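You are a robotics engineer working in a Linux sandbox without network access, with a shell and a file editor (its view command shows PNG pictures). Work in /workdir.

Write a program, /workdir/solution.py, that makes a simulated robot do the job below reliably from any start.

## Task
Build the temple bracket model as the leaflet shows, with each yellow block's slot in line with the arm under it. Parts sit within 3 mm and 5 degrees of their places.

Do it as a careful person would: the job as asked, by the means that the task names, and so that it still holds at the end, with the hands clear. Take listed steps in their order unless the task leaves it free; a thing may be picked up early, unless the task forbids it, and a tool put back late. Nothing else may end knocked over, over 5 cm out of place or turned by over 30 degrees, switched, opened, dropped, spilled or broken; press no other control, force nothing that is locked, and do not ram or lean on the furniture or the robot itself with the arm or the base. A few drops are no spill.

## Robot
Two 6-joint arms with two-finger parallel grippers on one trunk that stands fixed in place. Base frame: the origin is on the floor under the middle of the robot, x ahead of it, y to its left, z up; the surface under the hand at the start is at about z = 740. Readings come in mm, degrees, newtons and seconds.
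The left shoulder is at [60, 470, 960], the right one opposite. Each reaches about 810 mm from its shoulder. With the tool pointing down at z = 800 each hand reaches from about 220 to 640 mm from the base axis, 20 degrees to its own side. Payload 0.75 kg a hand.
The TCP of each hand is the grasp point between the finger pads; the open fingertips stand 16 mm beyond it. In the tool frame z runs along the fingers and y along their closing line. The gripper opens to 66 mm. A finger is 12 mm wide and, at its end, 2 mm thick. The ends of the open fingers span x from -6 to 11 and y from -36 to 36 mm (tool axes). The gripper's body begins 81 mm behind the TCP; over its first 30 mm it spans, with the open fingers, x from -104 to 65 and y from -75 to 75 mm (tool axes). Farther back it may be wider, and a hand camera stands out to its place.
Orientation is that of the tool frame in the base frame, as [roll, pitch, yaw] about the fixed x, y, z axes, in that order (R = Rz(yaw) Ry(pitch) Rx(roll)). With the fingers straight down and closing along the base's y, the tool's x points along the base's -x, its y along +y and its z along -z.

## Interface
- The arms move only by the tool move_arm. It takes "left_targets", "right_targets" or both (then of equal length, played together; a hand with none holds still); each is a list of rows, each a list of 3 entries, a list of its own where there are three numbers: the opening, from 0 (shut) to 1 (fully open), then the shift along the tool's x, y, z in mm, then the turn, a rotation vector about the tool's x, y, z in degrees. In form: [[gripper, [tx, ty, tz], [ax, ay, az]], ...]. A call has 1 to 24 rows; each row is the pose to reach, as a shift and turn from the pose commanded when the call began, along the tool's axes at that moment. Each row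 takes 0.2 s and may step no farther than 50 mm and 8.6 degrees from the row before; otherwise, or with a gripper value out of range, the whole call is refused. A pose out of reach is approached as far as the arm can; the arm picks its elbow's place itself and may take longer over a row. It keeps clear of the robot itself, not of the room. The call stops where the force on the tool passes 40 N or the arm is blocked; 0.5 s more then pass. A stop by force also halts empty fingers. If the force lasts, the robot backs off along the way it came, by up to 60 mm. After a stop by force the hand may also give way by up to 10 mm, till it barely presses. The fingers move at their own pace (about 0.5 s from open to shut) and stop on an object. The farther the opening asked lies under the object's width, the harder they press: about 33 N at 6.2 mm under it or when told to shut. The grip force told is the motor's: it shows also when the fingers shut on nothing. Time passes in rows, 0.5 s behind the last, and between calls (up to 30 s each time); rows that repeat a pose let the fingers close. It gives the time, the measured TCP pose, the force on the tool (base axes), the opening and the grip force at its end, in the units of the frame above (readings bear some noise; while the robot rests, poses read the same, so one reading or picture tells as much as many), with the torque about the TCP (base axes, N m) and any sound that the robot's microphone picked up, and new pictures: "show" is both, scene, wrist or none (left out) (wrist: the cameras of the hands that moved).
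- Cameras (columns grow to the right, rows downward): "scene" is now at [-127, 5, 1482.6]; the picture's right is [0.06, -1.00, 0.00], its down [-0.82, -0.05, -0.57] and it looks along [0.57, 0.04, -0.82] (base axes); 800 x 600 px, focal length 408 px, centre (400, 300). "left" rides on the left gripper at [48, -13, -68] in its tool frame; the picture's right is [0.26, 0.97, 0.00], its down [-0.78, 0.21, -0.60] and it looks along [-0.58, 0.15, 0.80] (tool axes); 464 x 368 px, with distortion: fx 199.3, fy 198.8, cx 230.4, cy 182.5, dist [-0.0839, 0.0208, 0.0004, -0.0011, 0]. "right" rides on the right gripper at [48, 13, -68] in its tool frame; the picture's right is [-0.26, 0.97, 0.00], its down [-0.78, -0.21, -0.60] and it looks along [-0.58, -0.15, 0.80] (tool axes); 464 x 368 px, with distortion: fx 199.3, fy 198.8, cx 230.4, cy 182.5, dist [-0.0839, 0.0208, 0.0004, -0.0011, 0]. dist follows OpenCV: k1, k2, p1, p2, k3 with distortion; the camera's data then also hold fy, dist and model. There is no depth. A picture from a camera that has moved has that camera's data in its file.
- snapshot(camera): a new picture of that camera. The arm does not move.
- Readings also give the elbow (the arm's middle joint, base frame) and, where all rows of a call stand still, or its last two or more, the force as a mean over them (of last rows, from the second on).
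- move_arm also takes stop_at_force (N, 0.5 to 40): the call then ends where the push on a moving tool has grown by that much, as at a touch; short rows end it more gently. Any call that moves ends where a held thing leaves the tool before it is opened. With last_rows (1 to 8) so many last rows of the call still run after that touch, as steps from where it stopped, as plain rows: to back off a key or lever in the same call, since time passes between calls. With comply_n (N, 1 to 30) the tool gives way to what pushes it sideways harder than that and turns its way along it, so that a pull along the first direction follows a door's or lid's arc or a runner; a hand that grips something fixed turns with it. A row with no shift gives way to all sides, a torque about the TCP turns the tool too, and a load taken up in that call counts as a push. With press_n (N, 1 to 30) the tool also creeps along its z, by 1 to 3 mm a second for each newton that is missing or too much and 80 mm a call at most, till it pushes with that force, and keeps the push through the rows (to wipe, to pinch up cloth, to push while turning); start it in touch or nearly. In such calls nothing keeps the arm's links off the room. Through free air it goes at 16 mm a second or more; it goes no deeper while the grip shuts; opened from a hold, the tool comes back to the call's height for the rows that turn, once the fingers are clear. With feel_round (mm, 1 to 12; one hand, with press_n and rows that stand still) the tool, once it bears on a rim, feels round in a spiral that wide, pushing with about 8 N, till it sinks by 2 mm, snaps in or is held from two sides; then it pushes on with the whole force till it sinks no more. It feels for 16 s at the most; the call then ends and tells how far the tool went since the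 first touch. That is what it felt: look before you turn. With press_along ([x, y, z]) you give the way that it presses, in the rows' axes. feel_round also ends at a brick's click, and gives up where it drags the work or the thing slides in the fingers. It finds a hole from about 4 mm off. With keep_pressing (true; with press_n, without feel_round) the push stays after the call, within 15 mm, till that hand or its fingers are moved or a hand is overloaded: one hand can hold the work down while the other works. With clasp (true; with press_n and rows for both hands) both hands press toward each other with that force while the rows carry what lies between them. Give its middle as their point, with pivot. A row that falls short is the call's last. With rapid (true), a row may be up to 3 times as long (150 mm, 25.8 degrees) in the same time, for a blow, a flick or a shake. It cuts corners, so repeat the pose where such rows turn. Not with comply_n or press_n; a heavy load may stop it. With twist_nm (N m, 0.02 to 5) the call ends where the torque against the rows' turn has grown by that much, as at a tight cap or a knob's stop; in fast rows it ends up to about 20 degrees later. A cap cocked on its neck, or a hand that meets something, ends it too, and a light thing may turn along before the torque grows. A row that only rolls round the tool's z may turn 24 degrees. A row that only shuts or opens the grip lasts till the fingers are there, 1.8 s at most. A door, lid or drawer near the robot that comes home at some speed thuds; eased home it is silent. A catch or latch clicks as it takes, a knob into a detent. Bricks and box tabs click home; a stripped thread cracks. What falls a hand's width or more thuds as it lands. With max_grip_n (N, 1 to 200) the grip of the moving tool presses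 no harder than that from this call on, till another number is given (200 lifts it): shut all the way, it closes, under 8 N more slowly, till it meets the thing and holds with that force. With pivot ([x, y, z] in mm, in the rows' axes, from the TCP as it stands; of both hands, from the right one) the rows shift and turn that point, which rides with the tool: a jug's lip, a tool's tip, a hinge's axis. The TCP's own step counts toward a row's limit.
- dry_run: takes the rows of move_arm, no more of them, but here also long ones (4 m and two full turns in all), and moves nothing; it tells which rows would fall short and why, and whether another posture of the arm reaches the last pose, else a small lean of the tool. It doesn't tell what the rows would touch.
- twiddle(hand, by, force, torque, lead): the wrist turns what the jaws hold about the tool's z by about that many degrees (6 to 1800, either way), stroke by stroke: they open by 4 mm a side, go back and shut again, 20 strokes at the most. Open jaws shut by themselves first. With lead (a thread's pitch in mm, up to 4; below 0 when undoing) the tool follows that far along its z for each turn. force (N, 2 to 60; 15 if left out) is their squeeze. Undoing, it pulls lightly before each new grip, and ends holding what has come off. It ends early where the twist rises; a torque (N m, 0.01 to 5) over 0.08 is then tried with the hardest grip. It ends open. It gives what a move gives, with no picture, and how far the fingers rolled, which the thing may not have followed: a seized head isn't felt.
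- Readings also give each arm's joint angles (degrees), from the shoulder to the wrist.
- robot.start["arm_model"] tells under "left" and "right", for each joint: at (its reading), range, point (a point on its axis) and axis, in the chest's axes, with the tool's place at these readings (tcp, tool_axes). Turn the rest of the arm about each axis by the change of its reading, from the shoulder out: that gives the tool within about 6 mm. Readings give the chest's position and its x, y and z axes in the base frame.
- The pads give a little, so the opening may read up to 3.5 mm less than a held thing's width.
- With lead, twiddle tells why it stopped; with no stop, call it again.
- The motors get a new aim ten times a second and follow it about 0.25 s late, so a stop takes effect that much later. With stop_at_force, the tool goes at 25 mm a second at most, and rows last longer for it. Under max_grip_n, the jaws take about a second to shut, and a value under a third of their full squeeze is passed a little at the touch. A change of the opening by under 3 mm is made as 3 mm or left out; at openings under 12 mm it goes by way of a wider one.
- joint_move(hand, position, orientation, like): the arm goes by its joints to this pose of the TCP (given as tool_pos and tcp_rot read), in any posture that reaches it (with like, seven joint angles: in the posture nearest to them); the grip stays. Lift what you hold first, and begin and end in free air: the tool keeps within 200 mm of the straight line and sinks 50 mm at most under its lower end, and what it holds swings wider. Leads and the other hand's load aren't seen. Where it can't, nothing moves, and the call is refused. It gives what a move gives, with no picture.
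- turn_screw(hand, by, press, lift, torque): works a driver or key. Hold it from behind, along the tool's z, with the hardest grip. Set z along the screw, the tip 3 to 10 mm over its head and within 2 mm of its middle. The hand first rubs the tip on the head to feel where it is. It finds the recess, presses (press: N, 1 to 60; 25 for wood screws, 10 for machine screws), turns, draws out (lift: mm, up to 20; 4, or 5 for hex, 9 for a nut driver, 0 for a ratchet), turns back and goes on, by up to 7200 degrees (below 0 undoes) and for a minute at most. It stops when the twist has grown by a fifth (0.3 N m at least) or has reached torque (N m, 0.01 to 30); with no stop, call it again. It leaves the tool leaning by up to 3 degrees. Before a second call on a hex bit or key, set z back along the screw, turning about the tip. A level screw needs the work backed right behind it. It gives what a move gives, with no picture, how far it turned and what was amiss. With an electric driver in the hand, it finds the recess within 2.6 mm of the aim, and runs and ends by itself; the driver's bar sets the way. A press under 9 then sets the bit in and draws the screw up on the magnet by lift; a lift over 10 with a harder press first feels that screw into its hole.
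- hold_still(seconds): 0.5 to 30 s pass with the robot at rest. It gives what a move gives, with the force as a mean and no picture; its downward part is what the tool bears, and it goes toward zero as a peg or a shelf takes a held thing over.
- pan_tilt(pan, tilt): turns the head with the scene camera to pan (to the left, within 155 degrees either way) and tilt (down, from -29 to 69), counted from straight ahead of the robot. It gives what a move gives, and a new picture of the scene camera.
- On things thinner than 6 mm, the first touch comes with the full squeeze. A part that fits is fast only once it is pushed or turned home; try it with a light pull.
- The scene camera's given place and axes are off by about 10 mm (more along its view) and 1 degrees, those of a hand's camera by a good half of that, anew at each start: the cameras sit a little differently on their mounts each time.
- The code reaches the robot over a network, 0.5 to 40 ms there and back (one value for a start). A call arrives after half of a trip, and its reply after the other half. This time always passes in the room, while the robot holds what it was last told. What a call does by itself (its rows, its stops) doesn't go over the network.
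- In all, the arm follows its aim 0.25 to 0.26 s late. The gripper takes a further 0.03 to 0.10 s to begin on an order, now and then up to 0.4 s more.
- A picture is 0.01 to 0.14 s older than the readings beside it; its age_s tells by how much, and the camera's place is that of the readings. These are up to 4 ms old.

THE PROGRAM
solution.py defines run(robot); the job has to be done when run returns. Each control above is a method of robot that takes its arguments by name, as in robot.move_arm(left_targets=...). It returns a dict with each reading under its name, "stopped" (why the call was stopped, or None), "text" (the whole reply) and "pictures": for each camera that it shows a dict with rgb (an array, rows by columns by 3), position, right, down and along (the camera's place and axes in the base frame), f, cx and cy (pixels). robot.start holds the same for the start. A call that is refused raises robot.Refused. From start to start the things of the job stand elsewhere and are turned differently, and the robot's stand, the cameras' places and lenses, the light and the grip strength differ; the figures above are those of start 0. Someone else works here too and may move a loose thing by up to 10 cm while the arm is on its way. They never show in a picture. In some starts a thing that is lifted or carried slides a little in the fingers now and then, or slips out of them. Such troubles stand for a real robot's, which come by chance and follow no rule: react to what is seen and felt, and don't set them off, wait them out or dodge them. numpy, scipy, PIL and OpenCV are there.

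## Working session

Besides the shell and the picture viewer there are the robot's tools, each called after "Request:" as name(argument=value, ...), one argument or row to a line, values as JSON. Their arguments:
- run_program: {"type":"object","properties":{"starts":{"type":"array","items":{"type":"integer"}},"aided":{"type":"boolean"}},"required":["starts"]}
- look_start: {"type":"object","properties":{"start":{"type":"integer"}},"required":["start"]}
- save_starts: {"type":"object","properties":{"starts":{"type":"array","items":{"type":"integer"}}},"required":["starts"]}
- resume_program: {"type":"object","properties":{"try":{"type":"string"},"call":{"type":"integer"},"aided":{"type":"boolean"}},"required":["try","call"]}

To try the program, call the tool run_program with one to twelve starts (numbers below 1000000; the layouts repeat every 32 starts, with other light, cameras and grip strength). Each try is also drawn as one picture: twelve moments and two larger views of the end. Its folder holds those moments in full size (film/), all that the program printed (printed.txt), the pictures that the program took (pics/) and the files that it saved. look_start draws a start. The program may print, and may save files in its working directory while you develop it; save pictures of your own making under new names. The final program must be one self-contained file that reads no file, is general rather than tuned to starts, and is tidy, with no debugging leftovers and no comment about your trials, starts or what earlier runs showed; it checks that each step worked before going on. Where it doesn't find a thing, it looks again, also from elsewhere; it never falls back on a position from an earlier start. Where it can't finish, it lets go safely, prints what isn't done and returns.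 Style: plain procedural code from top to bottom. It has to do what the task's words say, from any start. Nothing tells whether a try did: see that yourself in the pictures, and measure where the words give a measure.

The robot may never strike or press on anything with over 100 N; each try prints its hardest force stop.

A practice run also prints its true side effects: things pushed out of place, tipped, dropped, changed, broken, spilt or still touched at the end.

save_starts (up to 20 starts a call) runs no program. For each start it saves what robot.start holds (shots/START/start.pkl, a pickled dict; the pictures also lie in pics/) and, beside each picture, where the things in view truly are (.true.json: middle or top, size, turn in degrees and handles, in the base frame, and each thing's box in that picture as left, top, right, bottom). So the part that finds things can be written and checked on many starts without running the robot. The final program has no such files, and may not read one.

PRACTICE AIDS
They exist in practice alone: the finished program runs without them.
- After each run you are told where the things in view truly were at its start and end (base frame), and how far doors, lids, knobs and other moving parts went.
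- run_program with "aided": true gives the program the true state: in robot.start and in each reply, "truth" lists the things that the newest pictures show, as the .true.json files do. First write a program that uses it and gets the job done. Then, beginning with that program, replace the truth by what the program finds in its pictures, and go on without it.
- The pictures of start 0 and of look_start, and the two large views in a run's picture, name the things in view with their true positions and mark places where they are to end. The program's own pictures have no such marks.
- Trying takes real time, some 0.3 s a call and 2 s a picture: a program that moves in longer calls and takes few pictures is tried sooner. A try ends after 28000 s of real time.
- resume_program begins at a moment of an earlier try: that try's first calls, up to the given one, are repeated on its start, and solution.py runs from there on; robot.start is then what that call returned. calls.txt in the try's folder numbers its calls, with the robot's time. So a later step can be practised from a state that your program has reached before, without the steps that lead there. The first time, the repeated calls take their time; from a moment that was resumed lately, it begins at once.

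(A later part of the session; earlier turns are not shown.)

```bash
cd /workdir && cat src/p1.py
```

```text
# ---------------------------------------------------------------- pictures

COLOURS = ['yellow', 'orange', 'red', 'green', 'blue', 'grey', 'dark', None]
GLARE = 0.15  # what an edge counts for when gloss hides its colour


def given_camera(picture):
    axes = Rotation.from_matrix(np.c_[picture['right'], picture['down'], picture['along']]).as_matrix()
    return pose(picture['position'], axes)


def camera_of(picture):
    hand = picture['camera']
    return pose_of(hand) @ WORLD[hand]['mount'] if hand in HANDS else given_camera(picture)


def project(picture, points):
    """Pixels of points given in the camera's frame."""
    x, y = (points[..., k] / np.maximum(points[..., 2], 1) for k in (0, 1))
    k1, k2, p1, p2 = picture['dist'][:4]
    r = np.minimum(x * x + y * y, 3)
    scale = 1 + k1 * r + k2 * r * r
    return np.stack([(x * scale + 2 * p1 * x * y + p2 * (r + 2 * x * x)) * picture['f'] + picture['cx'],
                     (y * scale + 2 * p2 * x * y + p1 * (r + 2 * y * y)) * picture['fy'] + picture['cy']], -1)


def rays(picture, pixels):
    matrix = np.array([[picture['f'], 0, picture['cx']], [0, picture['fy'], picture['cy']], [0, 0, 1]], float)
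    flat = cv2.undistortPoints(np.array(pixels, float).reshape(-1, 1, 2), matrix, np.array(picture['dist']))[:, 0]
    return np.c_[flat, np.ones(len(flat))]


def on_level(picture, pixel, z):
    """The point at height z that a pixel shows."""
    camera = camera_of(picture)
    ray = camera[:3, :3] @ rays(picture, [pixel])[0]
    return camera[:3, 3] + ray * (z - camera[2, 3]) / min(ray[2], -1e-3)


def sample(image, pixels):
    return cv2.remap(image, pixels[..., 0].astype('f4'), pixels[..., 1].astype('f4'), cv2.INTER_LINEAR,
                     borderMode=cv2.BORDER_REPLICATE)


def prepared(picture, camera):
    """Adds to a picture how well each pixel matches each of the COLOURS, from 0 to 1."""
    def above(value, limit, width=0.08):
        return np.clip((value - limit) / width + 0.5, 0, 1)

    image = picture['rgb'].astype('f4')
    r, g, b = cv2.split(cv2.GaussianBlur(image, (0, 0), 0.7))
    bright = np.maximum(np.maximum(r, g), b) + 10
    red, warm = (r - g) / bright, (g - b) / bright
    matches = [above(warm, 0.40) * above(red, -0.05) * above(-red, -0.36),
               above(red, 0.32) * above(warm, 0.12) * above(-warm, -0.46),
               above(red, 0.16) * above(np.minimum(0.4 * red, 0.15) - warm, 0),
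               above(-red, 0.09) * above(warm, 0.02),
               above(-warm, 0.13),
               above(-red - warm, -0.24) * above(red, -0.12) * above(warm, -0.13),
               above(-bright / np.median(bright[:130]), -0.62, 0.15),
               np.zeros_like(bright)]
    return {'fy': picture['f'], 'dist': np.zeros(5), **picture, 'camera': camera, 'image': image,
            'matches': np.array(matches, 'f4')}


def snapshot(robot, camera):
    return prepared(robot.snapshot(camera=camera)['pictures'][camera], camera)


def seen_bodies(picture, first=()):
    """All bodies in the camera's frame, those of the named things first."""
    names = list(first) + [name for name in things() if name not in first]
    bodies = bodies_of(names)
    for hand in HANDS:
        if hand != picture['camera']:
            bodies += hand_bodies(hand)
        elif 'fingertips' not in names:
            bodies += hand_bodies(hand)[:2]
    to_camera = inverse(camera_of(picture))
    return [(shape, to_camera @ T) for shape, T in bodies]


def cast(bodies, directions):
    """Depth, body number and face normal of what each ray meets first."""
    depth, who = np.full(len(directions), 1e4), np.full(len(directions), -1)
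    normal = np.zeros((len(directions), 3))
    unit = directions / length(directions)[:, None]
    for number, (shape, T) in enumerate(bodies):
        middle = apply(T, shape['middle'])
        beside = middle @ middle - shape['radius'] ** 2
        near = np.nonzero(unit @ middle > np.sqrt(beside))[0] if beside > 0 else np.arange(len(unit))
        origin, local = inverse(T)[:3, 3], T[:3, :3].T @ directions[near].T + 1e-9
        low, high = (shape['low'] - origin)[:, None] / local, (shape['high'] - origin)[:, None] / local
        inside = np.minimum(low, high).max(0) < np.maximum(low, high).min(0)
        near, local = near[inside], local[:, inside]
        for faces in shape['planes'] if len(near) else ():
            rate = faces[:, :3] @ local
            meets = -(faces[:, :3] @ origin + faces[:, 3])[:, None] / rate
            entries = np.where(rate < 0, meets, -1e9)
            entry = entries.max(0)
            hit = (entry < np.where(rate > 0, meets, 1e9).min(0)) & (entry > 1) & (entry < depth[near])
            depth[near[hit]], who[near[hit]] = entry[hit], number
            normal[near[hit]] = faces[entries[:, hit].argmax(0), :3] @ T[:3, :3].T
    return depth, who, normal


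def silhouette(picture, shape, T):
    """A mask of the shape at pose T in the camera's frame."""
    mask = np.zeros(picture['image'].shape[:2], 'u1')
    for piece in shape['pieces']:
        outline = cv2.convexHull(project(picture, apply(T, piece)).clip(-4000, 4000).astype('f4'))
        cv2.fillConvexPoly(mask, (outline * 16).astype('i4'), 1, shift=4)
    return mask


def visible_edges(picture, bodies, count):
    """Points on the edges of the first `count` bodies that the picture should show, with the colours beside them.

    An edge that runs close to another one is trusted less.
    """
    rows, columns = picture['image'].shape[:2]
    samples = []
    for number, (shape, T) in enumerate(bodies[:count]):
        facing = (shape['normals'] * (inverse(T)[:3, 3] - shape['points'])[:, None]).sum(2) > 0
        sharp = shape['normals'].prod(1).sum(1) < 0.9
        points, along = apply(T, shape['points']), shape['along'] @ T[:3, :3].T
        depth = np.maximum(points[:, 2:], 1)
        tangent = (along - points / depth * along[:, 2:])[:, :2]
        u, v = project(picture, points).T
        keep = (((facing[:, 0] != facing[:, 1]) | (sharp & facing[:, 0]))
                & (shape['rank'] * depth[:, 0] < 100 * length(tangent)) & (depth[:, 0] > 20)
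                & (u > 3) & (u < columns - 4) & (v > 3) & (v < rows - 4))
        samples.append(np.c_[points, along, tangent, np.full(len(points), number)][keep])
    points, along, tangent, owner = np.split(np.vstack(samples), (3, 6, 8), 1)
    owner = owner[:, 0].astype(int)
    across = np.c_[-tangent[:, 1], tangent[:, 0], 0 * owner] / length(tangent)[:, None] / picture['f']
    beside = np.vstack([points / points[:, 2:] + pixels * across for pixels in (-0.03, 0.03, -2.2, 2.2)])
    depth, who, normal = (a.reshape((4, len(points)) + a.shape[1:]) for a in cast(bodies, beside))
    behind = depth[:2] - points[:, 2]
    real = ((behind.min(0) > -0.4) & ((abs(behind) < 0.6) & (who[:2] == owner)).any(0)
            & ((who[0] != who[1]) | ((normal[0] * normal[1]).sum(1) < 0.9) | (behind.max(0) > 2)))
    colour = np.array([COLOURS.index(shape['colour']) for shape, _ in bodies] + [len(COLOURS) - 1])[who]
    outline = (colour[0] != colour[1]) & (colour[2:] == colour[:2]).all(0)
    plain = ((who[2:] == who[:2]) & (((normal[2:] * normal[:2]).sum(2) > 0.9) | (who[:2] < 0))).all(0)
    keep = real & (outline | plain)
    return points[keep], along[keep], owner[keep], colour[:2, keep], outline[keep], np.where(plain, 1, 0.2)[keep]


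def find_edges(picture, pixels, across, colour, outline, reach):
    """How far across each expected edge the picture has one, how clear that is, and how well its colours fit."""
    steps = np.arange(-reach - 3, reach + 3.01, 0.5)
    line = pixels[:, None] + steps[None, :, None] * across[:, None]
    sideways = across[:, None, ::-1] * (1, -1)
    profile = sum(sample(picture['image'], line + k * sideways) for k in (-1.3, 0, 1.3)) / 3
    slope = length(profile[:, 7:-5] - profile[:, 5:-7] + profile[:, 8:-4] - profile[:, 4:-8]) / 2
    steps = steps[6:-6]
    match = np.zeros((2,) + line.shape[:2], 'f4')
    for side in (0, 1):
        for number in np.unique(colour[side]):
            match[side, colour[side] == number] = sample(picture['matches'][number], line[colour[side] == number])
    before, after = match[:, :, 2:-10], match[:, :, 10:-2]
    unknown = (colour == len(COLOURS) - 1)[:, :, None]
    border = (np.where(unknown[0], 1, before[0] * (1 - 0.8 * after[0]))
              * np.where(unknown[1], 1, after[1] * (1 - 0.8 * before[1])))
    fitting = np.where(outline[:, None], border, before[0] * after[1])
    peak = np.pad((slope[:, 1:-1] >= slope[:, 2:]) & (slope[:, 1:-1] > slope[:, :-2]), ((0, 0), (1, 1)))
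    score = peak * (GLARE + fitting) * slope / (slope + 25) * np.exp(-0.7 * (steps / reach) ** 2)
    each, best = np.arange(len(pixels)), score.argmax(1).clip(1, len(steps) - 2)
    a, b, c = (slope[each, best + k] for k in (-1, 0, 1))
    offset = steps[best] + np.clip(0.25 * (a - c) / np.minimum(a - 2 * b + c, -1e-6), -0.3, 0.3)
    return offset, (score.max(1) > 0) * b * b / (b * b + 14 ** 2), fitting[each, best]


def coarse_shift(picture, names, step=3):
    """By how many pixels the named things have to slide to cover their colours best."""
    rows, columns = picture['image'].shape[:2]
    grid = np.stack(np.meshgrid(np.arange(0, columns, step), np.arange(0, rows, step)), -1)
    bodies = seen_bodies(picture, names)
    directions = rays(picture, grid)
    who = cast(bodies[:len(names)], directions)[1].reshape(grid.shape[:2])
    fingers = [body for body in bodies if body[0] is SHAPES['finger +'] or body[0] is SHAPES['finger -']]
    hidden = cast(fingers, directions)[1].reshape(grid.shape[:2]) >= 0
    margin = (36 if WORLD[picture['camera']]['known'] else 75) // step
    total = -0.1 * (who >= 0).sum() * (np.mgrid[-margin:margin + 1, -margin:margin + 1] ** 2).sum(0) / margin ** 2
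    for colour in {shape['colour'] for shape, _ in bodies[:len(names)]}:
        mask = np.isin(who, [k for k in range(len(names)) if bodies[k][0]['colour'] == colour]).astype('f4')
        match = np.where(hidden, 0.4, picture['matches'][COLOURS.index(colour)][::step, ::step]).astype('f4')
        total += cv2.matchTemplate(np.pad(match, margin, constant_values=0.4),
                                   1.6 * mask - 0.6 * cv2.dilate(mask, np.ones((5, 5))), cv2.TM_CCORR)
    return step * (np.array(np.unravel_index(total.argmax(), total.shape))[::-1] - margin)


def likeliest_slip(picture, name):
    """The pose at which a part's edges meet most of the picture's, when it slides along the pads or the level."""
    shape, T = WORLD[name]['shape'], pose_of(name)
    points, along, *_, trust = visible_edges(picture, seen_bodies(picture, [name]), 1)
    if not len(points):
        return T
    to_right, to_bottom = np.gradient(cv2.GaussianBlur(picture['image'], (0, 0), 0.8), axis=(1, 0))
    coloured = GLARE + cv2.dilate(picture['matches'][COLOURS.index(shape['colour'])], np.ones((7, 7)))
    slopes = [length(to_bottom * np.cos(a) - to_right * np.sin(a)) for a in np.arange(8) * np.pi / 8]
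    edges = np.pad([cv2.GaussianBlur(coloured * s / (s + 5), (0, 0), 1.3) for s in slopes], ((0, 0), (1, 1), (1, 1)))
    tangent = project(picture, points + 0.05 * along) - project(picture, points)
    direction = np.round(np.arctan2(tangent[:, 1], tangent[:, 0]) * 8 / np.pi).astype(int) % 8
    carrier = WORLD[name]['on']
    plane = pose_of(carrier) @ pose(turn=(90, 0, 0)) if carrier in HANDS else pose(T[:3, 3])
    to_camera = inverse(camera_of(picture)) @ plane
    points = apply(inverse(to_camera), points)
    shifts = np.array([(x, y, 0) for x, y in itertools.product(np.arange(-9, 9.1, 0.75), repeat=2)])
    options = []
    for turn in np.arange(-8, 9) * (1.5 if carrier in HANDS or shape['radius'] < 50 else 0.6):
        slipped = apply(to_camera, apply(yawed(turn), points) + shifts[:, None])
        u, v = (project(picture, slipped.astype('f4')) + 1.5).astype(int).clip(0, np.array(edges.shape[:0:-1]) - 1).T
        score = trust @ edges[direction[:, None], v, u] * (1 - length(shifts) / 400 - abs(turn) / 400)
        options.append((score.max(), pose(shifts[score.argmax()], (0, 0, turn))))
    return plane @ max(options, key=lambda option: option[0])[1] @ inverse(plane) @ T


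# ---------------------------------------------------------------- fitting the map to pictures

def edge_terms(picture, names, reach, slid):
    """For each named thing: how its edges' pixels follow its motion, how far they are off, and their weights."""
    points, along, owner, colour, outline, trust = visible_edges(picture, seen_bodies(picture, names), len(names))
    if not len(points):
        return []
    pixels = project(picture, points)
    tangent = project(picture, points + 0.05 * along) - pixels
    across = tangent[:, ::-1] * (-1, 1) / length(tangent)[:, None]
    if slid:
        offset = np.isin(owner, [names.index(name) for name in slid]) * (across @ coarse_shift(picture, slid))
        clear = fitting = np.isin(owner, [names.index(name) for name in slid]) * 1.0
    else:
        offset, clear, fitting = find_edges(picture, pixels, across, colour, outline, reach)
    camera = camera_of(picture)
    rate = np.stack([((project(picture, points + 0.02 * axis) - pixels) * across).sum(1) / 0.02
                     for axis in np.eye(3)], 1) @ camera[:3, :3].T
    rate = np.c_[rate, np.radians(np.cross(apply(camera, points), rate))]
    weight = clear * np.maximum(fitting, GLARE) * (trust if reach <= 3 else outline)
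    counts = outline * trust * np.array([np.ones(len(clear)), np.maximum(clear * fitting > 0.08, 0.7 * (clear > 0.35))])
    return [(name, picture['camera'], rate[mine], offset[mine], weight[mine], counts[:, mine])
            for name, mine in zip(names, owner == np.arange(len(names))[:, None]) if mine.any()]


def adjust(pictures, names, reaches, slid=(), still=False):
    """Shifts the named things, what carries them and the hands till their edges lie on those in the pictures.

    With `slid`, the first round slides those things onto their colours; with `still`, only the named things
    move. It returns for each thing how many outline points were expected, which share of them was found and
    the weight of all edges that agree, and for each hand the doubt that is left.
    """
    nodes = names if still else list(dict.fromkeys(
        n for name in [picture['camera'] for picture in pictures] + names for n in lineage(name)))
    sizes = [len(WORLD[name]['offset']) for name in nodes]
    span = {name: slice(end - size, end) for name, size, end in zip(nodes, sizes, np.cumsum(sizes))}
    motion = {name: np.zeros((6, sum(sizes))) for name in nodes + list(HANDS)}
    for name, size in zip(nodes, sizes):
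        back = inverse(pose_of(name))
        own = np.array([as_vector(pose_of(name, 0.01 * unit) @ back) / 0.01 for unit in np.eye(size)]).T
        for rider in nodes:
            if name in lineage(rider):
                motion[rider][:, span[name]] = own
    prior = block_diag(*[np.linalg.inv(WORLD[name]['doubt']) for name in nodes])
    for reach in reaches:
        terms = [term for picture in pictures for term in edge_terms(picture, names, reach, slid)]
        offsets = np.concatenate([WORLD[name]['offset'] for name in nodes])
        step = np.zeros(len(offsets))
        for narrowing in (3, 4.5, 6, 7.5):
            scale = max(0.4, reach / narrowing)
            stiffness, pull = prior.copy(), -prior @ offsets
            for name, camera, rate, offset, weight, _ in terms:
                A = motion[name] - motion[camera]
                miss = 0 if slid else offset - rate @ (A @ step)
                weighted = rate.T * (0.2 * weight / scale ** 2 / (1 + (miss / scale) ** 2) ** 1.5)
                stiffness += A.T @ (weighted @ rate) @ A
                pull += A.T @ (weighted @ offset)
            step = np.linalg.solve(stiffness, pull)
        for name in nodes:
            WORLD[name]['offset'] = WORLD[name]['offset'] + step[span[name]]
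        slid = ()
    tally = {name: np.zeros(3) for name in names}
    for name, camera, rate, offset, weight, (expected, found) in terms:
        close = abs(offset - rate @ ((motion[name] - motion[camera]) @ step)) < 0.9
        tally[name] += expected.sum(), found[close].sum(), weight[close].sum()
    doubt = np.linalg.inv(stiffness)
    return ({name: dict(expected=n, share=found / max(n, 1), support=total) for name, (n, found, total) in tally.items()},
            {name: doubt[span[name], span[name]] for name in nodes if name in HANDS})


def offsets_now():
    return {name: thing['offset'].copy() for name, thing in WORLD.items()}


def restore(offsets):
    for name in offsets.keys() & WORLD.keys():
        WORLD[name]['offset'] = offsets[name].copy()


def in_view(pictures):
    """The coloured things whose middle is near enough to one of the cameras and in front of it."""
    cameras = [inverse(camera_of(picture)) for picture in pictures]
    names = []
    for name in things():
        shape = WORLD[name]['shape']
        middles = [apply(camera @ pose_of(name), shape['middle']) for camera in cameras]
        if shape['colour'] and any(length(m) < 450 and m[2] + shape['radius'] > 0.55 * length(m) for m in middles):
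            names.append(name)
    return names


def agrees(report, name, share=0.6):
    return name in report and report[name]['expected'] >= 12 and report[name]['share'] >= share


def track(picture, name):
    """Fits one part alone, from where it is thought to be and from where it may have slipped to."""
    thing = WORLD[name]
    slipped = as_vector(inverse(pose_of(thing['on']) @ thing['home']) @ likeliest_slip(picture, name))
    fits = [(0, thing['offset'])]
    for bonus, offset in ((1.02, thing['offset']), (1, slipped)):
        thing['offset'] = offset
        report = adjust([picture], [name], (3, 3, 2), still=True)[0][name]
        fits.append((bonus * report['support'] * (report['share'] > 0.45), thing['offset']))
    thing['offset'] = max(fits, key=lambda fit: fit[0])[1]
    if thing['on'] is None or thing['on'] in HANDS:
        accept_offset(name)


def accept_offset(name):
    """A loose or held part is from now on expected where it was fitted."""
    thing = WORLD[name]
    thing.update(home=thing['home'] @ as_pose(thing['offset']), offset=np.zeros(6))
    if thing['on'] is None:
        thing['home'] = levelled(thing['shape'], thing['home'])


def explain(pictures, suspect=None):
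    """Fits all that is in view. Where things don't agree with the pictures, it searches wider."""
    names = in_view(pictures)
    if not names:
        return {}
    carried = [name for name in names if WORLD[name]['on'] in HANDS]
    loose = [name for name in names if name in loose_parts()]
    for name in carried:
        track(pictures[0], name)
    kept = offsets_now()
    report, doubts = adjust(pictures, names, (9, 5, 3, 2))
    for group in ([name for name in names if name not in carried], [suspect] * (suspect in names)):
        if sum((report[name]['share'] - 0.7) * report[name]['expected'] for name in group) < 0:
            first = offsets_now()
            restore({name: kept[name] for name in group})
            second = adjust(pictures, names, (6, 12, 8, 5, 3, 2), group)
            if sum(r['support'] for r in second[0].values()) > 3 + sum(r['support'] for r in report.values()):
                report, doubts = second
            else:
                restore(first)
    strays = [name for name in names if name == suspect
              or name in loose and report[name]['expected'] > 40 and report[name]['share'] < 0.7]
    for name in strays:
        track(pictures[0], name)
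    if strays:
        report, doubts = adjust(pictures, names, (3, 2))
    if not any(agrees(report, name) for name in names if name not in carried):
        restore({name: offset for name, offset in kept.items() if name not in carried})
        doubts = {}
    for hand, doubt in doubts.items():
        state = WORLD[hand]
        state.update(error=state['error'] + state['offset'], offset=np.zeros(15),
                     doubt=doubt + np.diag(np.r_[np.zeros(9), 0.1 * TOOL_PLAY ** 2]))
    for name in carried + loose:
        WORLD[name]['offset'] = WORLD[name]['offset'] * (report[name]['share'] > 0.5)
        accept_offset(name)
    return report


def aligned(T, axis):
    """T, turned just enough for the nearest of its own axes to lie along the given axis of its frame."""
    nearest = abs(T[axis, :3]).argmax()
    cross = np.cross(T[:3, nearest] * np.sign(T[axis, nearest]), np.eye(3)[axis])
    turn = cross * np.degrees(np.arcsin(length(cross))) / max(length(cross), 1e-9)
    return pose(T[:3, 3], pose(turn=turn)[:3, :3] @ T[:3, :3])


def levelled(shape, T):
    """T with the shape lying flat on the table."""
    T = aligned(T, 2)
    return raised(T, TABLE - apply(T, shape['skin'])[:, 2].min())


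def look(robot, hands, suspect=None):
    pictures = [snapshot(robot, hand) for hand in hands]
    return pictures, explain(pictures, suspect)
```

```bash
cd /workdir && cat src/p2.py
```

```text
# ---------------------------------------------------------------- moving the hands

ARM_PLAY = np.array([2.5, 1.5, 1.5, 2.5, 2.5, 3, 25, 25, 4])
TOOL_PLAY = np.array([1.5, 1.5, 1.5, 0.6, 0.6, 0.6])
JERK = np.array([0.09, 0.17, 0.2, 0.05, 0.05, 0.25])
FULL_OPENING = 66.0


class Setback(Exception):
    """A step didn't go as planned."""


def read_tool(reply, hand):
    return pose(reply[hand + '_tool_pos'],
                Rotation.from_euler('xyz', reply[hand + '_tcp_rot'], degrees=True).as_matrix())


def enter_hand(hand, start):
    WORLD[hand] = dict(shoulder=np.array([60, 470 if hand == 'left' else -470, 960]), on=None,
                       error=np.zeros(15), offset=np.zeros(15), doubt=np.diag(np.r_[ARM_PLAY, TOOL_PLAY] ** 2),
                       mount=inverse(read_tool(start, hand)) @ given_camera(start['pictures'][hand]),
                       width=start[hand + '_grip_width'], opening=FULL_OPENING, command=None, known=False,
                       lag=np.zeros((2, 6)))
    WORLD[hand]['joints'] = backward(hand, read_tool(start, hand))


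def take_readings(reply):
    """The farther an arm has moved, the less is known of its errors."""
    for hand in HANDS:
        state = WORLD[hand]
        joints = backward(hand, read_tool(reply, hand))
        kept = np.exp(-length(joints - state['joints']) / 25)
        fade = np.r_[np.ones(9), np.full(6, kept)]
        state.update(joints=joints, width=reply[hand + '_grip_width'], error=state['error'] * fade,
                     doubt=state['doubt'] * np.outer(fade, fade)
                     + np.diag((1 - kept ** 2) * np.r_[0.1 * ARM_PLAY[:6], 0, 0, 0, TOOL_PLAY] ** 2))


def between(start, end, shift, turn):
    """Poses on the straight way to `end`, at most `shift` and `turn` apart."""
    step = as_vector(inverse(start) @ end)
    count = int(max(length(step[:3]) / shift, length(step[3:]) / turn)) + 1
    return [start @ as_pose(step * k / count) for k in range(1, count + 1)]


def command_for(hand, joints, way):
    """The command that leaves the joints at these readings, when each turns up (1), down (-1) or not at all (0)."""
    reach = length(forearm_pose(hand, joints)[:2, 3] - WORLD[hand]['shoulder'][:2])
    up, down = WORLD[hand]['lag'] + [(-0.27, reach / 1150, 0.12, -0.1, -0.05, -0.3),
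                                     (0.27, reach / 243, 0.95, 0.15, 0.15, 0.25)]
    return forward(hand, joints - (up + down) / 2 - way * (up - down) / 2)


def renew_command(robot, hand):
    """Rows count from the pose commanded last. Where that isn't known, this commands the present one anew."""
    state = WORLD[hand]
    state['command'] = command_for(hand, state['joints'], 0)
    angles = Rotation.from_matrix(state['command'][:3, :3]).as_euler('xyz', degrees=True)
    try:
        take_readings(robot.joint_move(hand=hand, position=state['command'][:3, 3].tolist(), orientation=angles.tolist()))
    except robot.Refused:
        pass


def follow(robot, hand, route, free=True):
    """Runs an arm through a list of joint readings. In free air, what it falls short by tells its lag."""
    state = WORLD[hand]
    if state['command'] is None:
        renew_command(robot, hand)
    commands, at, way = [state['command']], state['joints'], np.zeros(6)
    for joints in route:
        turns = abs(joints - at) > JERK / 2
        at, way = np.where(turns, joints, at), np.where(turns, np.sign(joints - at), way)
        commands += between(commands[-1], command_for(hand, at, way), 45, 7)
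    for first in range(1, len(commands), 16):
        send(robot, hand, commands[first:first + 16])
    if free and abs(state['joints'] - at).max() > 2:
        state['command'] = None
    elif free:
        state['lag'] += 0.3 * np.array([way > 0, way < 0]) * (state['joints'] - at).clip(-0.6, 0.6)
        state['lag'] = state['lag'].clip(-0.8, 0.8)


def send(robot, hand, commands):
    state = WORLD[hand]
    steps = [as_vector(inverse(state['command']) @ command) for command in commands]
    rows = [[state['opening'] / FULL_OPENING, step[:3].tolist(), step[3:].tolist()] for step in steps]
    reply = robot.move_arm(**{hand + '_targets': rows})
    take_readings(reply)
    state['command'] = None if reply['stopped'] else commands[-1]
    for name in held_by(hand):
        if state['width'] < GRIP_WIDTHS[WORLD[name]['kind']] - 8:
            del WORLD[name]
            raise Setback(f'the {name} has slipped out of the fingers')
    if reply['stopped']:
        raise Setback(f'the {hand} arm was stopped ({reply["stopped"]})')


def set_fingers(robot, hand, opening):
    WORLD[hand]['opening'] = min(opening, FULL_OPENING)
    if WORLD[hand]['command'] is None:
        renew_command(robot, hand)
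    send(robot, hand, [WORLD[hand]['command']] * 3)


def glide(robot, hand, T):
    follow(robot, hand, [joints_for(hand, step) for step in between(pose_of(hand), T, 10, 4)])


def offset_from(T, goal):
    """The shift and the turn that take T to the goal, in the base's axes."""
    return np.r_[goal[:3, 3] - T[:3, 3], as_vector(goal @ inverse(T))[3:]]


def nudge(robot, name, goal, slack, free=True):
    """Makes a small move of a hand or of the part in it. `slack` is the error that is bearable: sideways, in
    height and in angle. Joints start with a jerk, so only those turn whose help is worth it."""
    hand = lineage(name)[-1]
    T, joints, scale = pose_of(name), WORLD[hand]['joints'], np.repeat(slack, (2, 1, 3))
    carried = inverse(pose_of(hand)) @ T
    effect = np.array([offset_from(T, true_tool(hand, joints + 0.1 * unit) @ carried) / 0.1 / scale
                       for unit in np.eye(6)]).T
    wanted = offset_from(T, goal) / scale
    options = []
    for used in itertools.product((0, 1), repeat=6):
        turns = np.linalg.solve((effect * used).T @ (effect * used) + 0.05 * np.eye(6), (effect * used).T @ wanted)
        options.append((((effect @ turns - wanted) ** 2).sum() + ((effect * used * JERK) ** 2).sum(), turns))
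    follow(robot, hand, [joints + min(options, key=lambda option: option[0])[1]], free)


def within(T, goal, slack):
    off = offset_from(T, goal)
    return (np.array([length(off[:2]), abs(off[2]), length(off[3:])]) < slack).all()


def settle(robot, name, goal, slack, tries=8):
    """Brings a hand, or the part in it, close to the goal by the arm's readings."""
    hand = lineage(name)[-1]
    if not within(pose_of(name), goal, (8, 10, 5)):
        glide(robot, hand, goal @ inverse(pose_of(name)) @ pose_of(hand))
    for _ in range(tries):
        if within(pose_of(name), goal, slack):
            break
        nudge(robot, name, goal, slack)
    if not within(pose_of(name), goal, np.add(slack, (3, 4, 2))):
        raise Setback(f'the {hand} hand does not get to its place')


def pulled_in(hand, T):
    """T, drawn level toward the shoulder as far as the arm's length asks."""
    wrist = apply(T, (0, 0, -WRIST)) - WORLD[hand]['shoulder']
    excess = max(0, length(wrist[:2]) - np.sqrt(max(590 ** 2 - wrist[2] ** 2, 0)))
    return pose(np.r_[-excess * wrist[:2] / length(wrist[:2]), 0]) @ T


def route_through(hand, stations):
    """Joint readings along the stations, close enough together for the hand to move 25 mm at most."""
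    route = [WORLD[hand]['joints']]
    for station in stations:
        start, end = route[-1], joints_for(hand, station)
        count = int(max(length(end - start) / 6, length(station[:3, 3] - true_tool(hand, start)[:3, 3]) / 22)) + 1
        route += [start + (end - start) * k / count for k in range(1, count + 1)]
    return route[1:]


def travel(robot, hand, goal):
    """Takes the hand and its load to `goal` by the lowest way that keeps clear of everything."""
    def room_at(T):
        load = [(shape, T @ inverse(start) @ where) for shape, where in bodies_of(held_by(hand))]
        return gap(hand_bodies(hand, T, max(WORLD[hand]['width'], WORLD[hand]['opening'])) + load, obstacles, 30)

    def shortfall(route):
        worst = 0
        for joints in route:
            T = true_tool(hand, joints)
            wanted = min(30, *(room + 0.25 * length(T[:3, 3] - end[:3, 3]) - 3 for end, room in ends))
            worst = max(worst, 1 if meets_trunk(hand, joints, outline) else (wanted - room_at(T)) / (max(wanted, 0) + 3))
            if worst > best[0]:
                break
        return worst

    start = pose_of(hand)
    obstacles = bodies_of(name for name in things() if name not in held_by(hand)) + hand_bodies(other_hand(hand))
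    outline = np.vstack([HAND_OUTLINE] + [apply(WORLD[name]['home'], WORLD[name]['shape']['skin']) for name in held_by(hand)])
    ends = [(T, room_at(T)) for T in (start, goal)]
    exits, entries = ([[T], [T, T @ pose((0, 0, -70))], [T, pose((-90, 0, 0)) @ T]] for T in (start, goal))
    ways = [[goal]]
    for rise, out, back in itertools.product((0, 40, 80, 130, 190, 250), exits, entries):
        level = max(out[-1][2, 3], back[-1][2, 3]) + rise
        ways.append(out[1:] + [pulled_in(hand, raised(T, level - T[2, 3])) for T in (out[-1], back[-1])] + back[::-1])
    best = (0.7, None)
    for stations in ways:
        if all(strain(hand, station) < np.inf for station in stations[:-1]):
            route = route_through(hand, stations)
            best = min(best, (shortfall(route), route), key=lambda entry: entry[0])
            if best[0] == 0:
                break
    if best[1] is None:
        raise Setback(f'the {hand} hand has no free way')
    follow(robot, hand, best[1])


def park(robot, hand):
    goal = pose((230, WORLD[hand]['shoulder'][1], 1010)) @ DOWN
    if length(pose_of(hand)[:3, 3] - goal[:3, 3]) > 40:
        travel(robot, hand, goal)
```

```bash
cd /workdir && cat src/p3.py
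```

```text
# ---------------------------------------------------------------- finding things

def find_patch(picture, depth, width, yaws, rim_behind):
    """The front edge's middle of the grey rectangle on the table that stands out best, and how well it does."""
    step, rim = 3, 9
    kernel = np.pad(np.ones((depth // step, width // step), 'f4'), ((rim, rim * rim_behind), (rim, rim)))
    kernel = kernel / kernel.sum() - (1 - kernel) / (1 - kernel).sum()
    grid = np.stack(np.meshgrid(np.arange(-360, 360, step), np.arange(-700, 700, step), 0, indexing='ij'), -1)[:, :, 0]
    found = []
    for yaw in yaws:
        frame = pose((540, 0, TABLE + 3), (0, 0, yaw))
        pixels = project(picture, apply(inverse(camera_of(picture)) @ frame, grid))
        fit = cv2.matchTemplate(sample(picture['matches'][COLOURS.index('grey')], pixels), kernel, cv2.TM_CCORR)
        row, column = np.unravel_index(fit.argmax(), fit.shape)
        found.append((fit.max(), frame @ pose(grid[row + rim, column + rim] + (-1.5, width / 2 - 1.5, -3))))
    return max(found, key=lambda entry: entry[0])


def unexplained(picture, colour):
    """For each pixel: 1 where it has the colour and no known thing accounts for it, -1 where it speaks against one."""
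    match = picture['matches'][COLOURS.index(colour)]
    covered, claimed = np.zeros((2,) + match.shape, 'u1')
    for shape, T in seen_bodies(picture):
        if shape is not SHAPES['table'] and apply(T, shape['middle'])[2] > -40:
            mask = silhouette(picture, shape, T)
            covered |= mask
            claimed |= mask * (shape['colour'] in (colour, None))
    claimed = cv2.dilate(claimed, np.ones((7, 7)))
    return np.where(match > 0.5, 1.0 - claimed, covered - 1.0).astype('f4')


def blobs(picture, evidence, farthest=1500):
    """The places on the table where unexplained colour is seen, each with its area in square mm."""
    count, _, stats, middles = cv2.connectedComponentsWithStats((evidence > 0).astype('u1'))
    found = []
    for pixel, area in zip(middles[1:], stats[1:, cv2.CC_STAT_AREA]):
        if area >= 12:
            spot = on_level(picture, pixel, TABLE + 12)
            distance = apply(inverse(camera_of(picture)), spot)[2]
            area = area * (distance / picture['f']) ** 2
            if 190 < spot[0] < 830 and abs(spot[1]) < 620 and 0 < distance < farthest and area > 120:
                found.append((spot, area))
    return sorted(found, key=lambda entry: -entry[1])


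def cover(picture, evidence, shape, T):
    """Slides a shape over the table to where it covers most of the evidence. Gives the share covered, too."""
    to_camera = inverse(camera_of(picture))
    for reach in (22, 8):
        middle = apply(to_camera @ T, shape['middle'])
        margin = int(np.clip(reach * picture['f'] / max(middle[2], 1), 2, 50))
        mask = silhouette(picture, shape, to_camera @ T)
        x, y, w, h = cv2.boundingRect(mask)
        if not w:
            return 0, 0, T
        window = np.pad(evidence, margin)[y:y + h + 2 * margin, x:x + w + 2 * margin]
        fit = cv2.matchTemplate(window, mask[y:y + h, x:x + w].astype('f4'), cv2.TM_CCORR)
        shift = np.array(np.unravel_index(fit.argmax(), fit.shape))[::-1] - margin
        before = apply(T, shape['middle'])
        T = pose(on_level(picture, project(picture, middle) + shift, before[2]) - before) @ T
    return fit.max(), fit.max() / mask.sum(), T


def likely_poses(picture, evidence, kind, spot, rests):
    shape, poses = SHAPES[kind], []
    for rest in rests:
        for yaw in np.arange(0, 180 if rest[2, 2] > 0.5 or rest[2, 2] < -0.5 else 360, 15 if shape['radius'] < 50 else 6):
            T = levelled(shape, yawed(yaw) @ rest)
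            middle = apply(T, shape['middle'])
            pixel = project(picture, apply(inverse(camera_of(picture)), spot))
            poses.append(cover(picture, evidence, shape, pose(on_level(picture, pixel, middle[2]) - middle) @ T) + (kind,))
    return poses


def missing_kinds(colour):
    known = [WORLD[name]['kind'] for name in things()]
    return [kind for kind, count in PARTS.items() if SHAPES[kind]['colour'] == colour and known.count(kind) < count]


def add_loose(kind, T):
    return add_thing(kind, None, T, table_play(T, 3, 5))


def recognise(picture, poses):
    """Fits the edges of a part, starting from the likeliest poses, and keeps the best fit if it is a good one."""
    tried, fits = [], []
    for _, covered, T, kind in sorted(poses, key=lambda entry: -entry[0]):
        if covered < 0.3 or len(tried) == 8:
            break
        if all(kind != other or length(as_vector(inverse(T) @ U)[3:]) > 20 for other, U in tried):
            tried.append((kind, T))
            name = add_thing(kind, None, T, table_play(T, 8, 15))
            report = adjust([picture], [name], (5, 3, 3, 2), still=True)[0]
            if agrees(report, name, 0.72):
                fits.append((report[name]['support'] * report[name]['share'], kind, pose_of(name)))
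            del WORLD[name]
    if fits:
        _, kind, T = max(fits, key=lambda entry: entry[0])
        return add_loose(kind, levelled(SHAPES[kind], T))


def discover(picture, colours, rests=(np.eye(4),)):
    """Enters the missing parts that the picture shows into the map."""
    for colour in colours:
        passed = []
        while missing_kinds(colour):
            evidence = unexplained(picture, colour)
            spots = [spot for spot, _ in blobs(picture, evidence, 300 if picture['camera'] in HANDS else 1500)
                     if all(length(spot - other) > 3 for other in passed)]
            if not spots:
                break
            passed.append(spots[0])
            poses = [entry for kind in missing_kinds(colour)
                     for entry in likely_poses(picture, evidence, kind, spots[0], rests)]
            if picture['camera'] in HANDS:
                recognise(picture, poses)
            else:
                _, covered, T, kind = max(poses, key=lambda entry: entry[0])
                if covered > 0.4:
                    add_loose(kind, T)


def calibrate(picture):
    """Finds how a hand's camera truly sits, from where it shows the open fingertips."""
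    hand = picture['camera']
    name = add_thing('fingertips', hand, np.eye(4), (5, 5, 5, 0.6, 0.6, 0.6), 'fingertips')
    report = adjust([picture], [name], (6, 12, 8, 5, 3, 2), [name], still=True)[0]
    offset = WORLD.pop(name)['offset']
    if agrees(report, name):
        WORLD[hand]['mount'] = inverse(as_pose(offset)) @ WORLD[hand]['mount']
    return agrees(report, name)


def viewpoints(hands, spot, distance):
    """Free poses from which a hand's camera shows the spot, the easiest first."""
    obstacles = bodies_of(things())
    views = []
    for hand, heading, tilt in itertools.product(hands, range(-100, 101, 20), (0, 15, 30, 45)):
        T = pose(spot, (0, 0, heading)) @ pitched(-tilt) @ DOWN @ pose((0, 0, -distance))
        views.append((strain(hand, T) + (tilt / 50) ** 2, hand, T))
    for cost, hand, T in sorted(views, key=lambda view: view[0]):
        if cost < np.inf and gap(hand_bodies(hand, T, FULL_OPENING), obstacles, 35) >= 35:
            yield hand, T


def view(robot, hands, spot, attempt=0, distance=130):
    """Looks at a spot with a hand camera; each further attempt comes from another side."""
    chosen = []
    for hand, T in viewpoints(hands, spot, distance):
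        if all(hand != other or length(as_vector(inverse(T) @ U)[3:]) > 35 for other, U in chosen):
            chosen.append((hand, T))
        if len(chosen) > attempt:
            break
    if not chosen:
        raise Setback('no hand can look at a place')
    hand, T = chosen[attempt % len(chosen)]
    park(robot, other_hand(hand))
    WORLD[hand]['opening'] = FULL_OPENING
    travel(robot, hand, T)
    return snapshot(robot, hand)


def overview(robot, attempt=0):
    """A picture from the head, its centre shifted so that the map lies on it."""
    for hand in HANDS:
        park(robot, hand)
    reply = robot.pan_tilt(pan=(0, 12, -12)[attempt % 3], tilt=(50, 46, 54)[attempt % 3])
    take_readings(reply)
    picture = prepared(reply['pictures']['scene'], 'scene')
    total = -1e-3 * (np.mgrid[-15:16, -15:16] ** 2).sum(0)
    for shape, T in seen_bodies(picture):
        if shape['colour']:
            match = np.pad(picture['matches'][COLOURS.index(shape['colour'])], 15)
            total += cv2.matchTemplate(match, silhouette(picture, shape, T).astype('f4'), cv2.TM_CCORR)
    down, right = np.array(np.unravel_index(total.argmax(), total.shape)) - 15
    return {**picture, 'cx': picture['cx'] + right, 'cy': picture['cy'] + down}


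def find_fixtures(robot):
    """Finds the leaflet, the base, and the column in its holder."""
    for attempt in range(3):
        picture = overview(robot, attempt)
        leaflet_fit, leaflet = find_patch(picture, 81, 426, range(-44, 45, 2), False)
        base_fit, base = find_patch(picture, 114, 111, [0], True)
        discover(picture, ['red'])
        if leaflet_fit > 0.55 and base_fit > 0.55 and not missing_kinds('red'):
            add_thing('leaflet', None, leaflet, np.zeros(6), 'leaflet')
            add_thing('base', None, base @ pose((53, 0, 0)), np.zeros(6), 'base')
            x, y = WORLD.pop('column 1')['home'][:2, 3]
            add_thing('holder', None, pose((x - 5, y, TABLE)), (6, 6, 0.1, 0.1, 0.1, 8), 'holder')
            add_thing('column', 'holder', pose((0, 0, HOLDER_TOP - COLUMN_FOOT)), SEAT_PLAY['column'])
            discover(picture, ['blue', 'green', 'orange'])
            return
    raise Setback('the leaflet, the base or the column is not to be seen')


def find_bearings(robot, hand):
    """Learns how the hand's camera sits, and the arm's errors from looks at the base."""
    good = 0
    for attempt in range(6):
        picture = view(robot, [hand], pose_of('base')[:3, 3], attempt, 150)
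        if (good or calibrate(picture)) and agrees(explain([picture]), 'base'):
            WORLD[hand]['known'] = True
            good += 1
            if good == 2:
                return
    raise Setback(f'the {hand} camera does not recognise the base')


def is_gone(picture, name):
    """Whether a thing's colour is missing at a place that the picture shows well."""
    bodies = seen_bodies(picture, [name])
    pixels = np.argwhere(silhouette(picture, *bodies[0]))[:, ::-1]
    if not len(pixels):
        return False
    seen = pixels[cast(bodies, rays(picture, pixels))[1] == 0]
    match = cv2.dilate(picture['matches'][COLOURS.index(bodies[0][0]['colour'])], np.ones((5, 5)))
    return len(seen) > 0.4 * len(pixels) and match[seen[:, 1], seen[:, 0]].mean() < 0.55


def find_parts(robot):
    """Brings the map of the loose parts up to date."""
    for attempt in range(4):
        scene = overview(robot, attempt)
        for name in loose_parts():
            if is_gone(scene, name):
                del WORLD[name]
        discover(scene, ['blue', 'green', 'orange'])
        for colour in COLOURS[:5]:
            visited = []
            while missing_kinds(colour):
                spots = [spot for spot, _ in blobs(scene, unexplained(scene, colour))
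                         if all(length(spot - other) > 30 for other in visited)]
                if not spots:
                    break
                visited.append(min(spots, key=lambda spot: length(spot - pose_of('base')[:3, 3])))
                picture = view(robot, HANDS, visited[-1], attempt)
                explain([picture])
                discover(picture, [colour])
        if not any(missing_kinds(colour) for colour in COLOURS[:5]):
            break
    footprints = [apply(T, shape['skin'])[:, :2] for shape, T in bodies_of(things()) if shape['colour']]
    WORLD['table'].setdefault('sides', ConvexHull(np.vstack(footprints)).equations)
```

```bash
cd /workdir && cat src/p4.py
```

```text
# ---------------------------------------------------------------- choosing grasps

GRIP_WIDTHS = {kind: {'column': 34, 'capital': 48, 'block': 28}.get(kind, 16) for kind in PARTS}
FINGER_ROOM = 6.0


def grasp_styles(kind):
    """Poses of the tool on a part, each with a cost. The fingers close on two of its upright sides."""
    if kind == 'block':
        sites = [(0, 0, 0, 4.5), (0.8, 90, 0, 3.5)]
    elif kind in ('column', 'capital'):
        sites = [(0, 0, 0, 55 if kind == 'column' else 8)]
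    else:
        sites = [(along / 100 + (along / 60) ** 4 + tips / 20, 0, side * along, tips)
                 for along in (17, 26, 36, 44, 60, 76, 92) if along < SHAPES[kind]['high'][0]
                 for side in (1, -1) for tips in (5, 10.5)]
    styles = []
    for (cost, heading, along, tips), tilt in itertools.product(sites, (-45, -30, -15, 0, 10, 20, 30, 38, 45, 52)):
        T = pitched(-tilt) @ DOWN
        shift = (along - apply(T, (2.3, 0, 9))[0], 0, tips - apply(T, FINGERTIP)[:, 2].min())
        styles.append((cost + ((tilt - 10) / 50) ** 2, yawed(heading) @ pose(shift) @ T))
    return styles


def symmetries(kind):
    return [yawed(angle) for angle in range(0, 360, 90 if kind in ('column', 'capital') else 180)]


def crowding(hand, T, kind, obstacles):
    """How close the opened hand comes to other things on its way down to T; infinite where it is too close."""
    fingers, rest = 8, 25
    for height in (0, 18, 40):
        bodies = hand_bodies(hand, raised(T, height), GRIP_WIDTHS[kind] + 2 * FINGER_ROOM)
        fingers = gap(bodies[:2], obstacles, fingers)
        rest = gap(bodies[2:], obstacles + bodies_of(['table']), rest)
        if fingers < 1 or rest < 6 or min(apply(U, FINGERTIP)[:, 2].min() for _, U in bodies[:1]) < TABLE + 2.5:
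            return np.inf
    return 3 * (1 - fingers / 8) ** 2 + 2 * (1 - rest / 25) ** 2


def reach_cost(hand, T):
    return max(strain(hand, T), strain(hand, raised(T, 40)))


def bodies_besides(part):
    return bodies_of(name for name in things() if name not in (part, 'table'))


def holds(hand, kind, T, obstacles):
    """For each grasp style, the cost of holding a part at pose T with it, the hand, and the better way round."""
    for cost, style in grasp_styles(kind):
        best = (np.inf, hand, style)
        for grasp in sorted((turn @ style for turn in symmetries(kind)), key=lambda G: reach_cost(hand, T @ G)):
            total = cost / 2 + reach_cost(hand, T @ grasp)
            if total < best[0]:
                best = min(best, (total + crowding(hand, T @ grasp, kind, obstacles), hand, grasp), key=lambda e: e[0])
        yield best


def all_holds(part, T):
    return [hold for hand in HANDS for hold in holds(hand, WORLD[part]['kind'], T, bodies_besides(part))]


def cheapest(options, count):
    return sorted((option for option in options if option[0] < np.inf), key=lambda option: option[0])[:count]


def on_table(shape, T):
    """Whether a shape lies among the places where things stood at first, and so clear of the table's edges."""
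    sides = WORLD['table']['sides']
    return (apply(T, shape['skin'])[:, :2] @ sides[:, :2].T + sides[:, 2]).max() < 3


def plan_relay(part, picks, places, later=()):
    """A free spot on the table where one hold can leave the part and the other can take it up again, also
    when the `later` bodies have been added."""
    kind, shape = WORLD[part]['kind'], WORLD[part]['shape']
    obstacles = bodies_besides(part)
    x, y = pose_of('base')[:2, 3]
    options = []
    for spot in itertools.product(x + np.arange(-200, 100, 25), y + np.arange(-390, 391, 30), [TABLE]):
        if gap([(SHAPES['block'], pose(spot))], obstacles, 22) < 22:
            continue
        for heading in range(0, 360 // len(symmetries(kind)), 30):
            T = pose(spot, (0, 0, heading))
            if not on_table(shape, T) or gap([(shape, T)], obstacles, 22) < 22:
                continue
            down, up = (cheapest([(cost + reach_cost(hand, T @ turn @ grasp), hand, grasp, turn @ grasp)
                                  for cost, hand, grasp in choices for turn in symmetries(kind)], 1)
                        for choices in (picks, places))
            if down and up:
                options.append((down[0][0] + up[0][0], T, down[0], up[0]))
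    checked = []
    for cost, T, down, up in cheapest(options, 400):
        if checked and cost > min(entry[0] for entry in checked):
            break
        cost += crowding(down[1], T @ down[3], kind, obstacles) + crowding(up[1], T @ up[3], kind, obstacles + list(later))
        checked.append((cost + 5 * (kind == 'column'), down[1], down[2], down[3], T))
    return cheapest(checked, 1)


def plan(candidates, seat):
    """The next carry toward a seat: part, cost, hand, the grasps before and after, and a spot to stop at or None."""
    at_seat = all_holds(candidates[0], seat)
    places = cheapest(at_seat, 4)
    for part in candidates:
        at_part = all_holds(part, pose_of(part))
        picks = cheapest(at_part, 3)
        plans = cheapest([(taken[0] + left[0], *taken[1:], left[2], None) for taken, left in zip(at_part, at_seat)], 1)
        if picks and places and not (plans and plans[0][0] < picks[0][0] + places[0][0] + 1.5):
            plans += [(cost + 1.5, *rest) for cost, *rest in plan_relay(part, picks, places)]
        if plans:
            return (part,) + tuple(cheapest(plans, 1)[0])
    raise Setback('no grasp is free')


def model_before(step):
    """The model's bodies as they will stand when a step is due."""
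    poses, bodies = {'base': pose_of('base')}, []
    for name, kind, carrier, home, _ in itertools.takewhile(lambda other: other[0] != step[0], leaflet_steps()):
        poses[name] = poses[carrier] @ home
        bodies.append((SHAPES[kind], poses[name]))
    return bodies


def hemmed_in(part, step):
    """Whether the model will have left no easy grasp on a loose part when a step is due."""
    obstacles = model_before(step) + bodies_of(['leaflet', 'base'])
    return not any(cost < 2.5 for hand in HANDS for cost, *_ in holds(hand, WORLD[part]['kind'], pose_of(part), obstacles))
```

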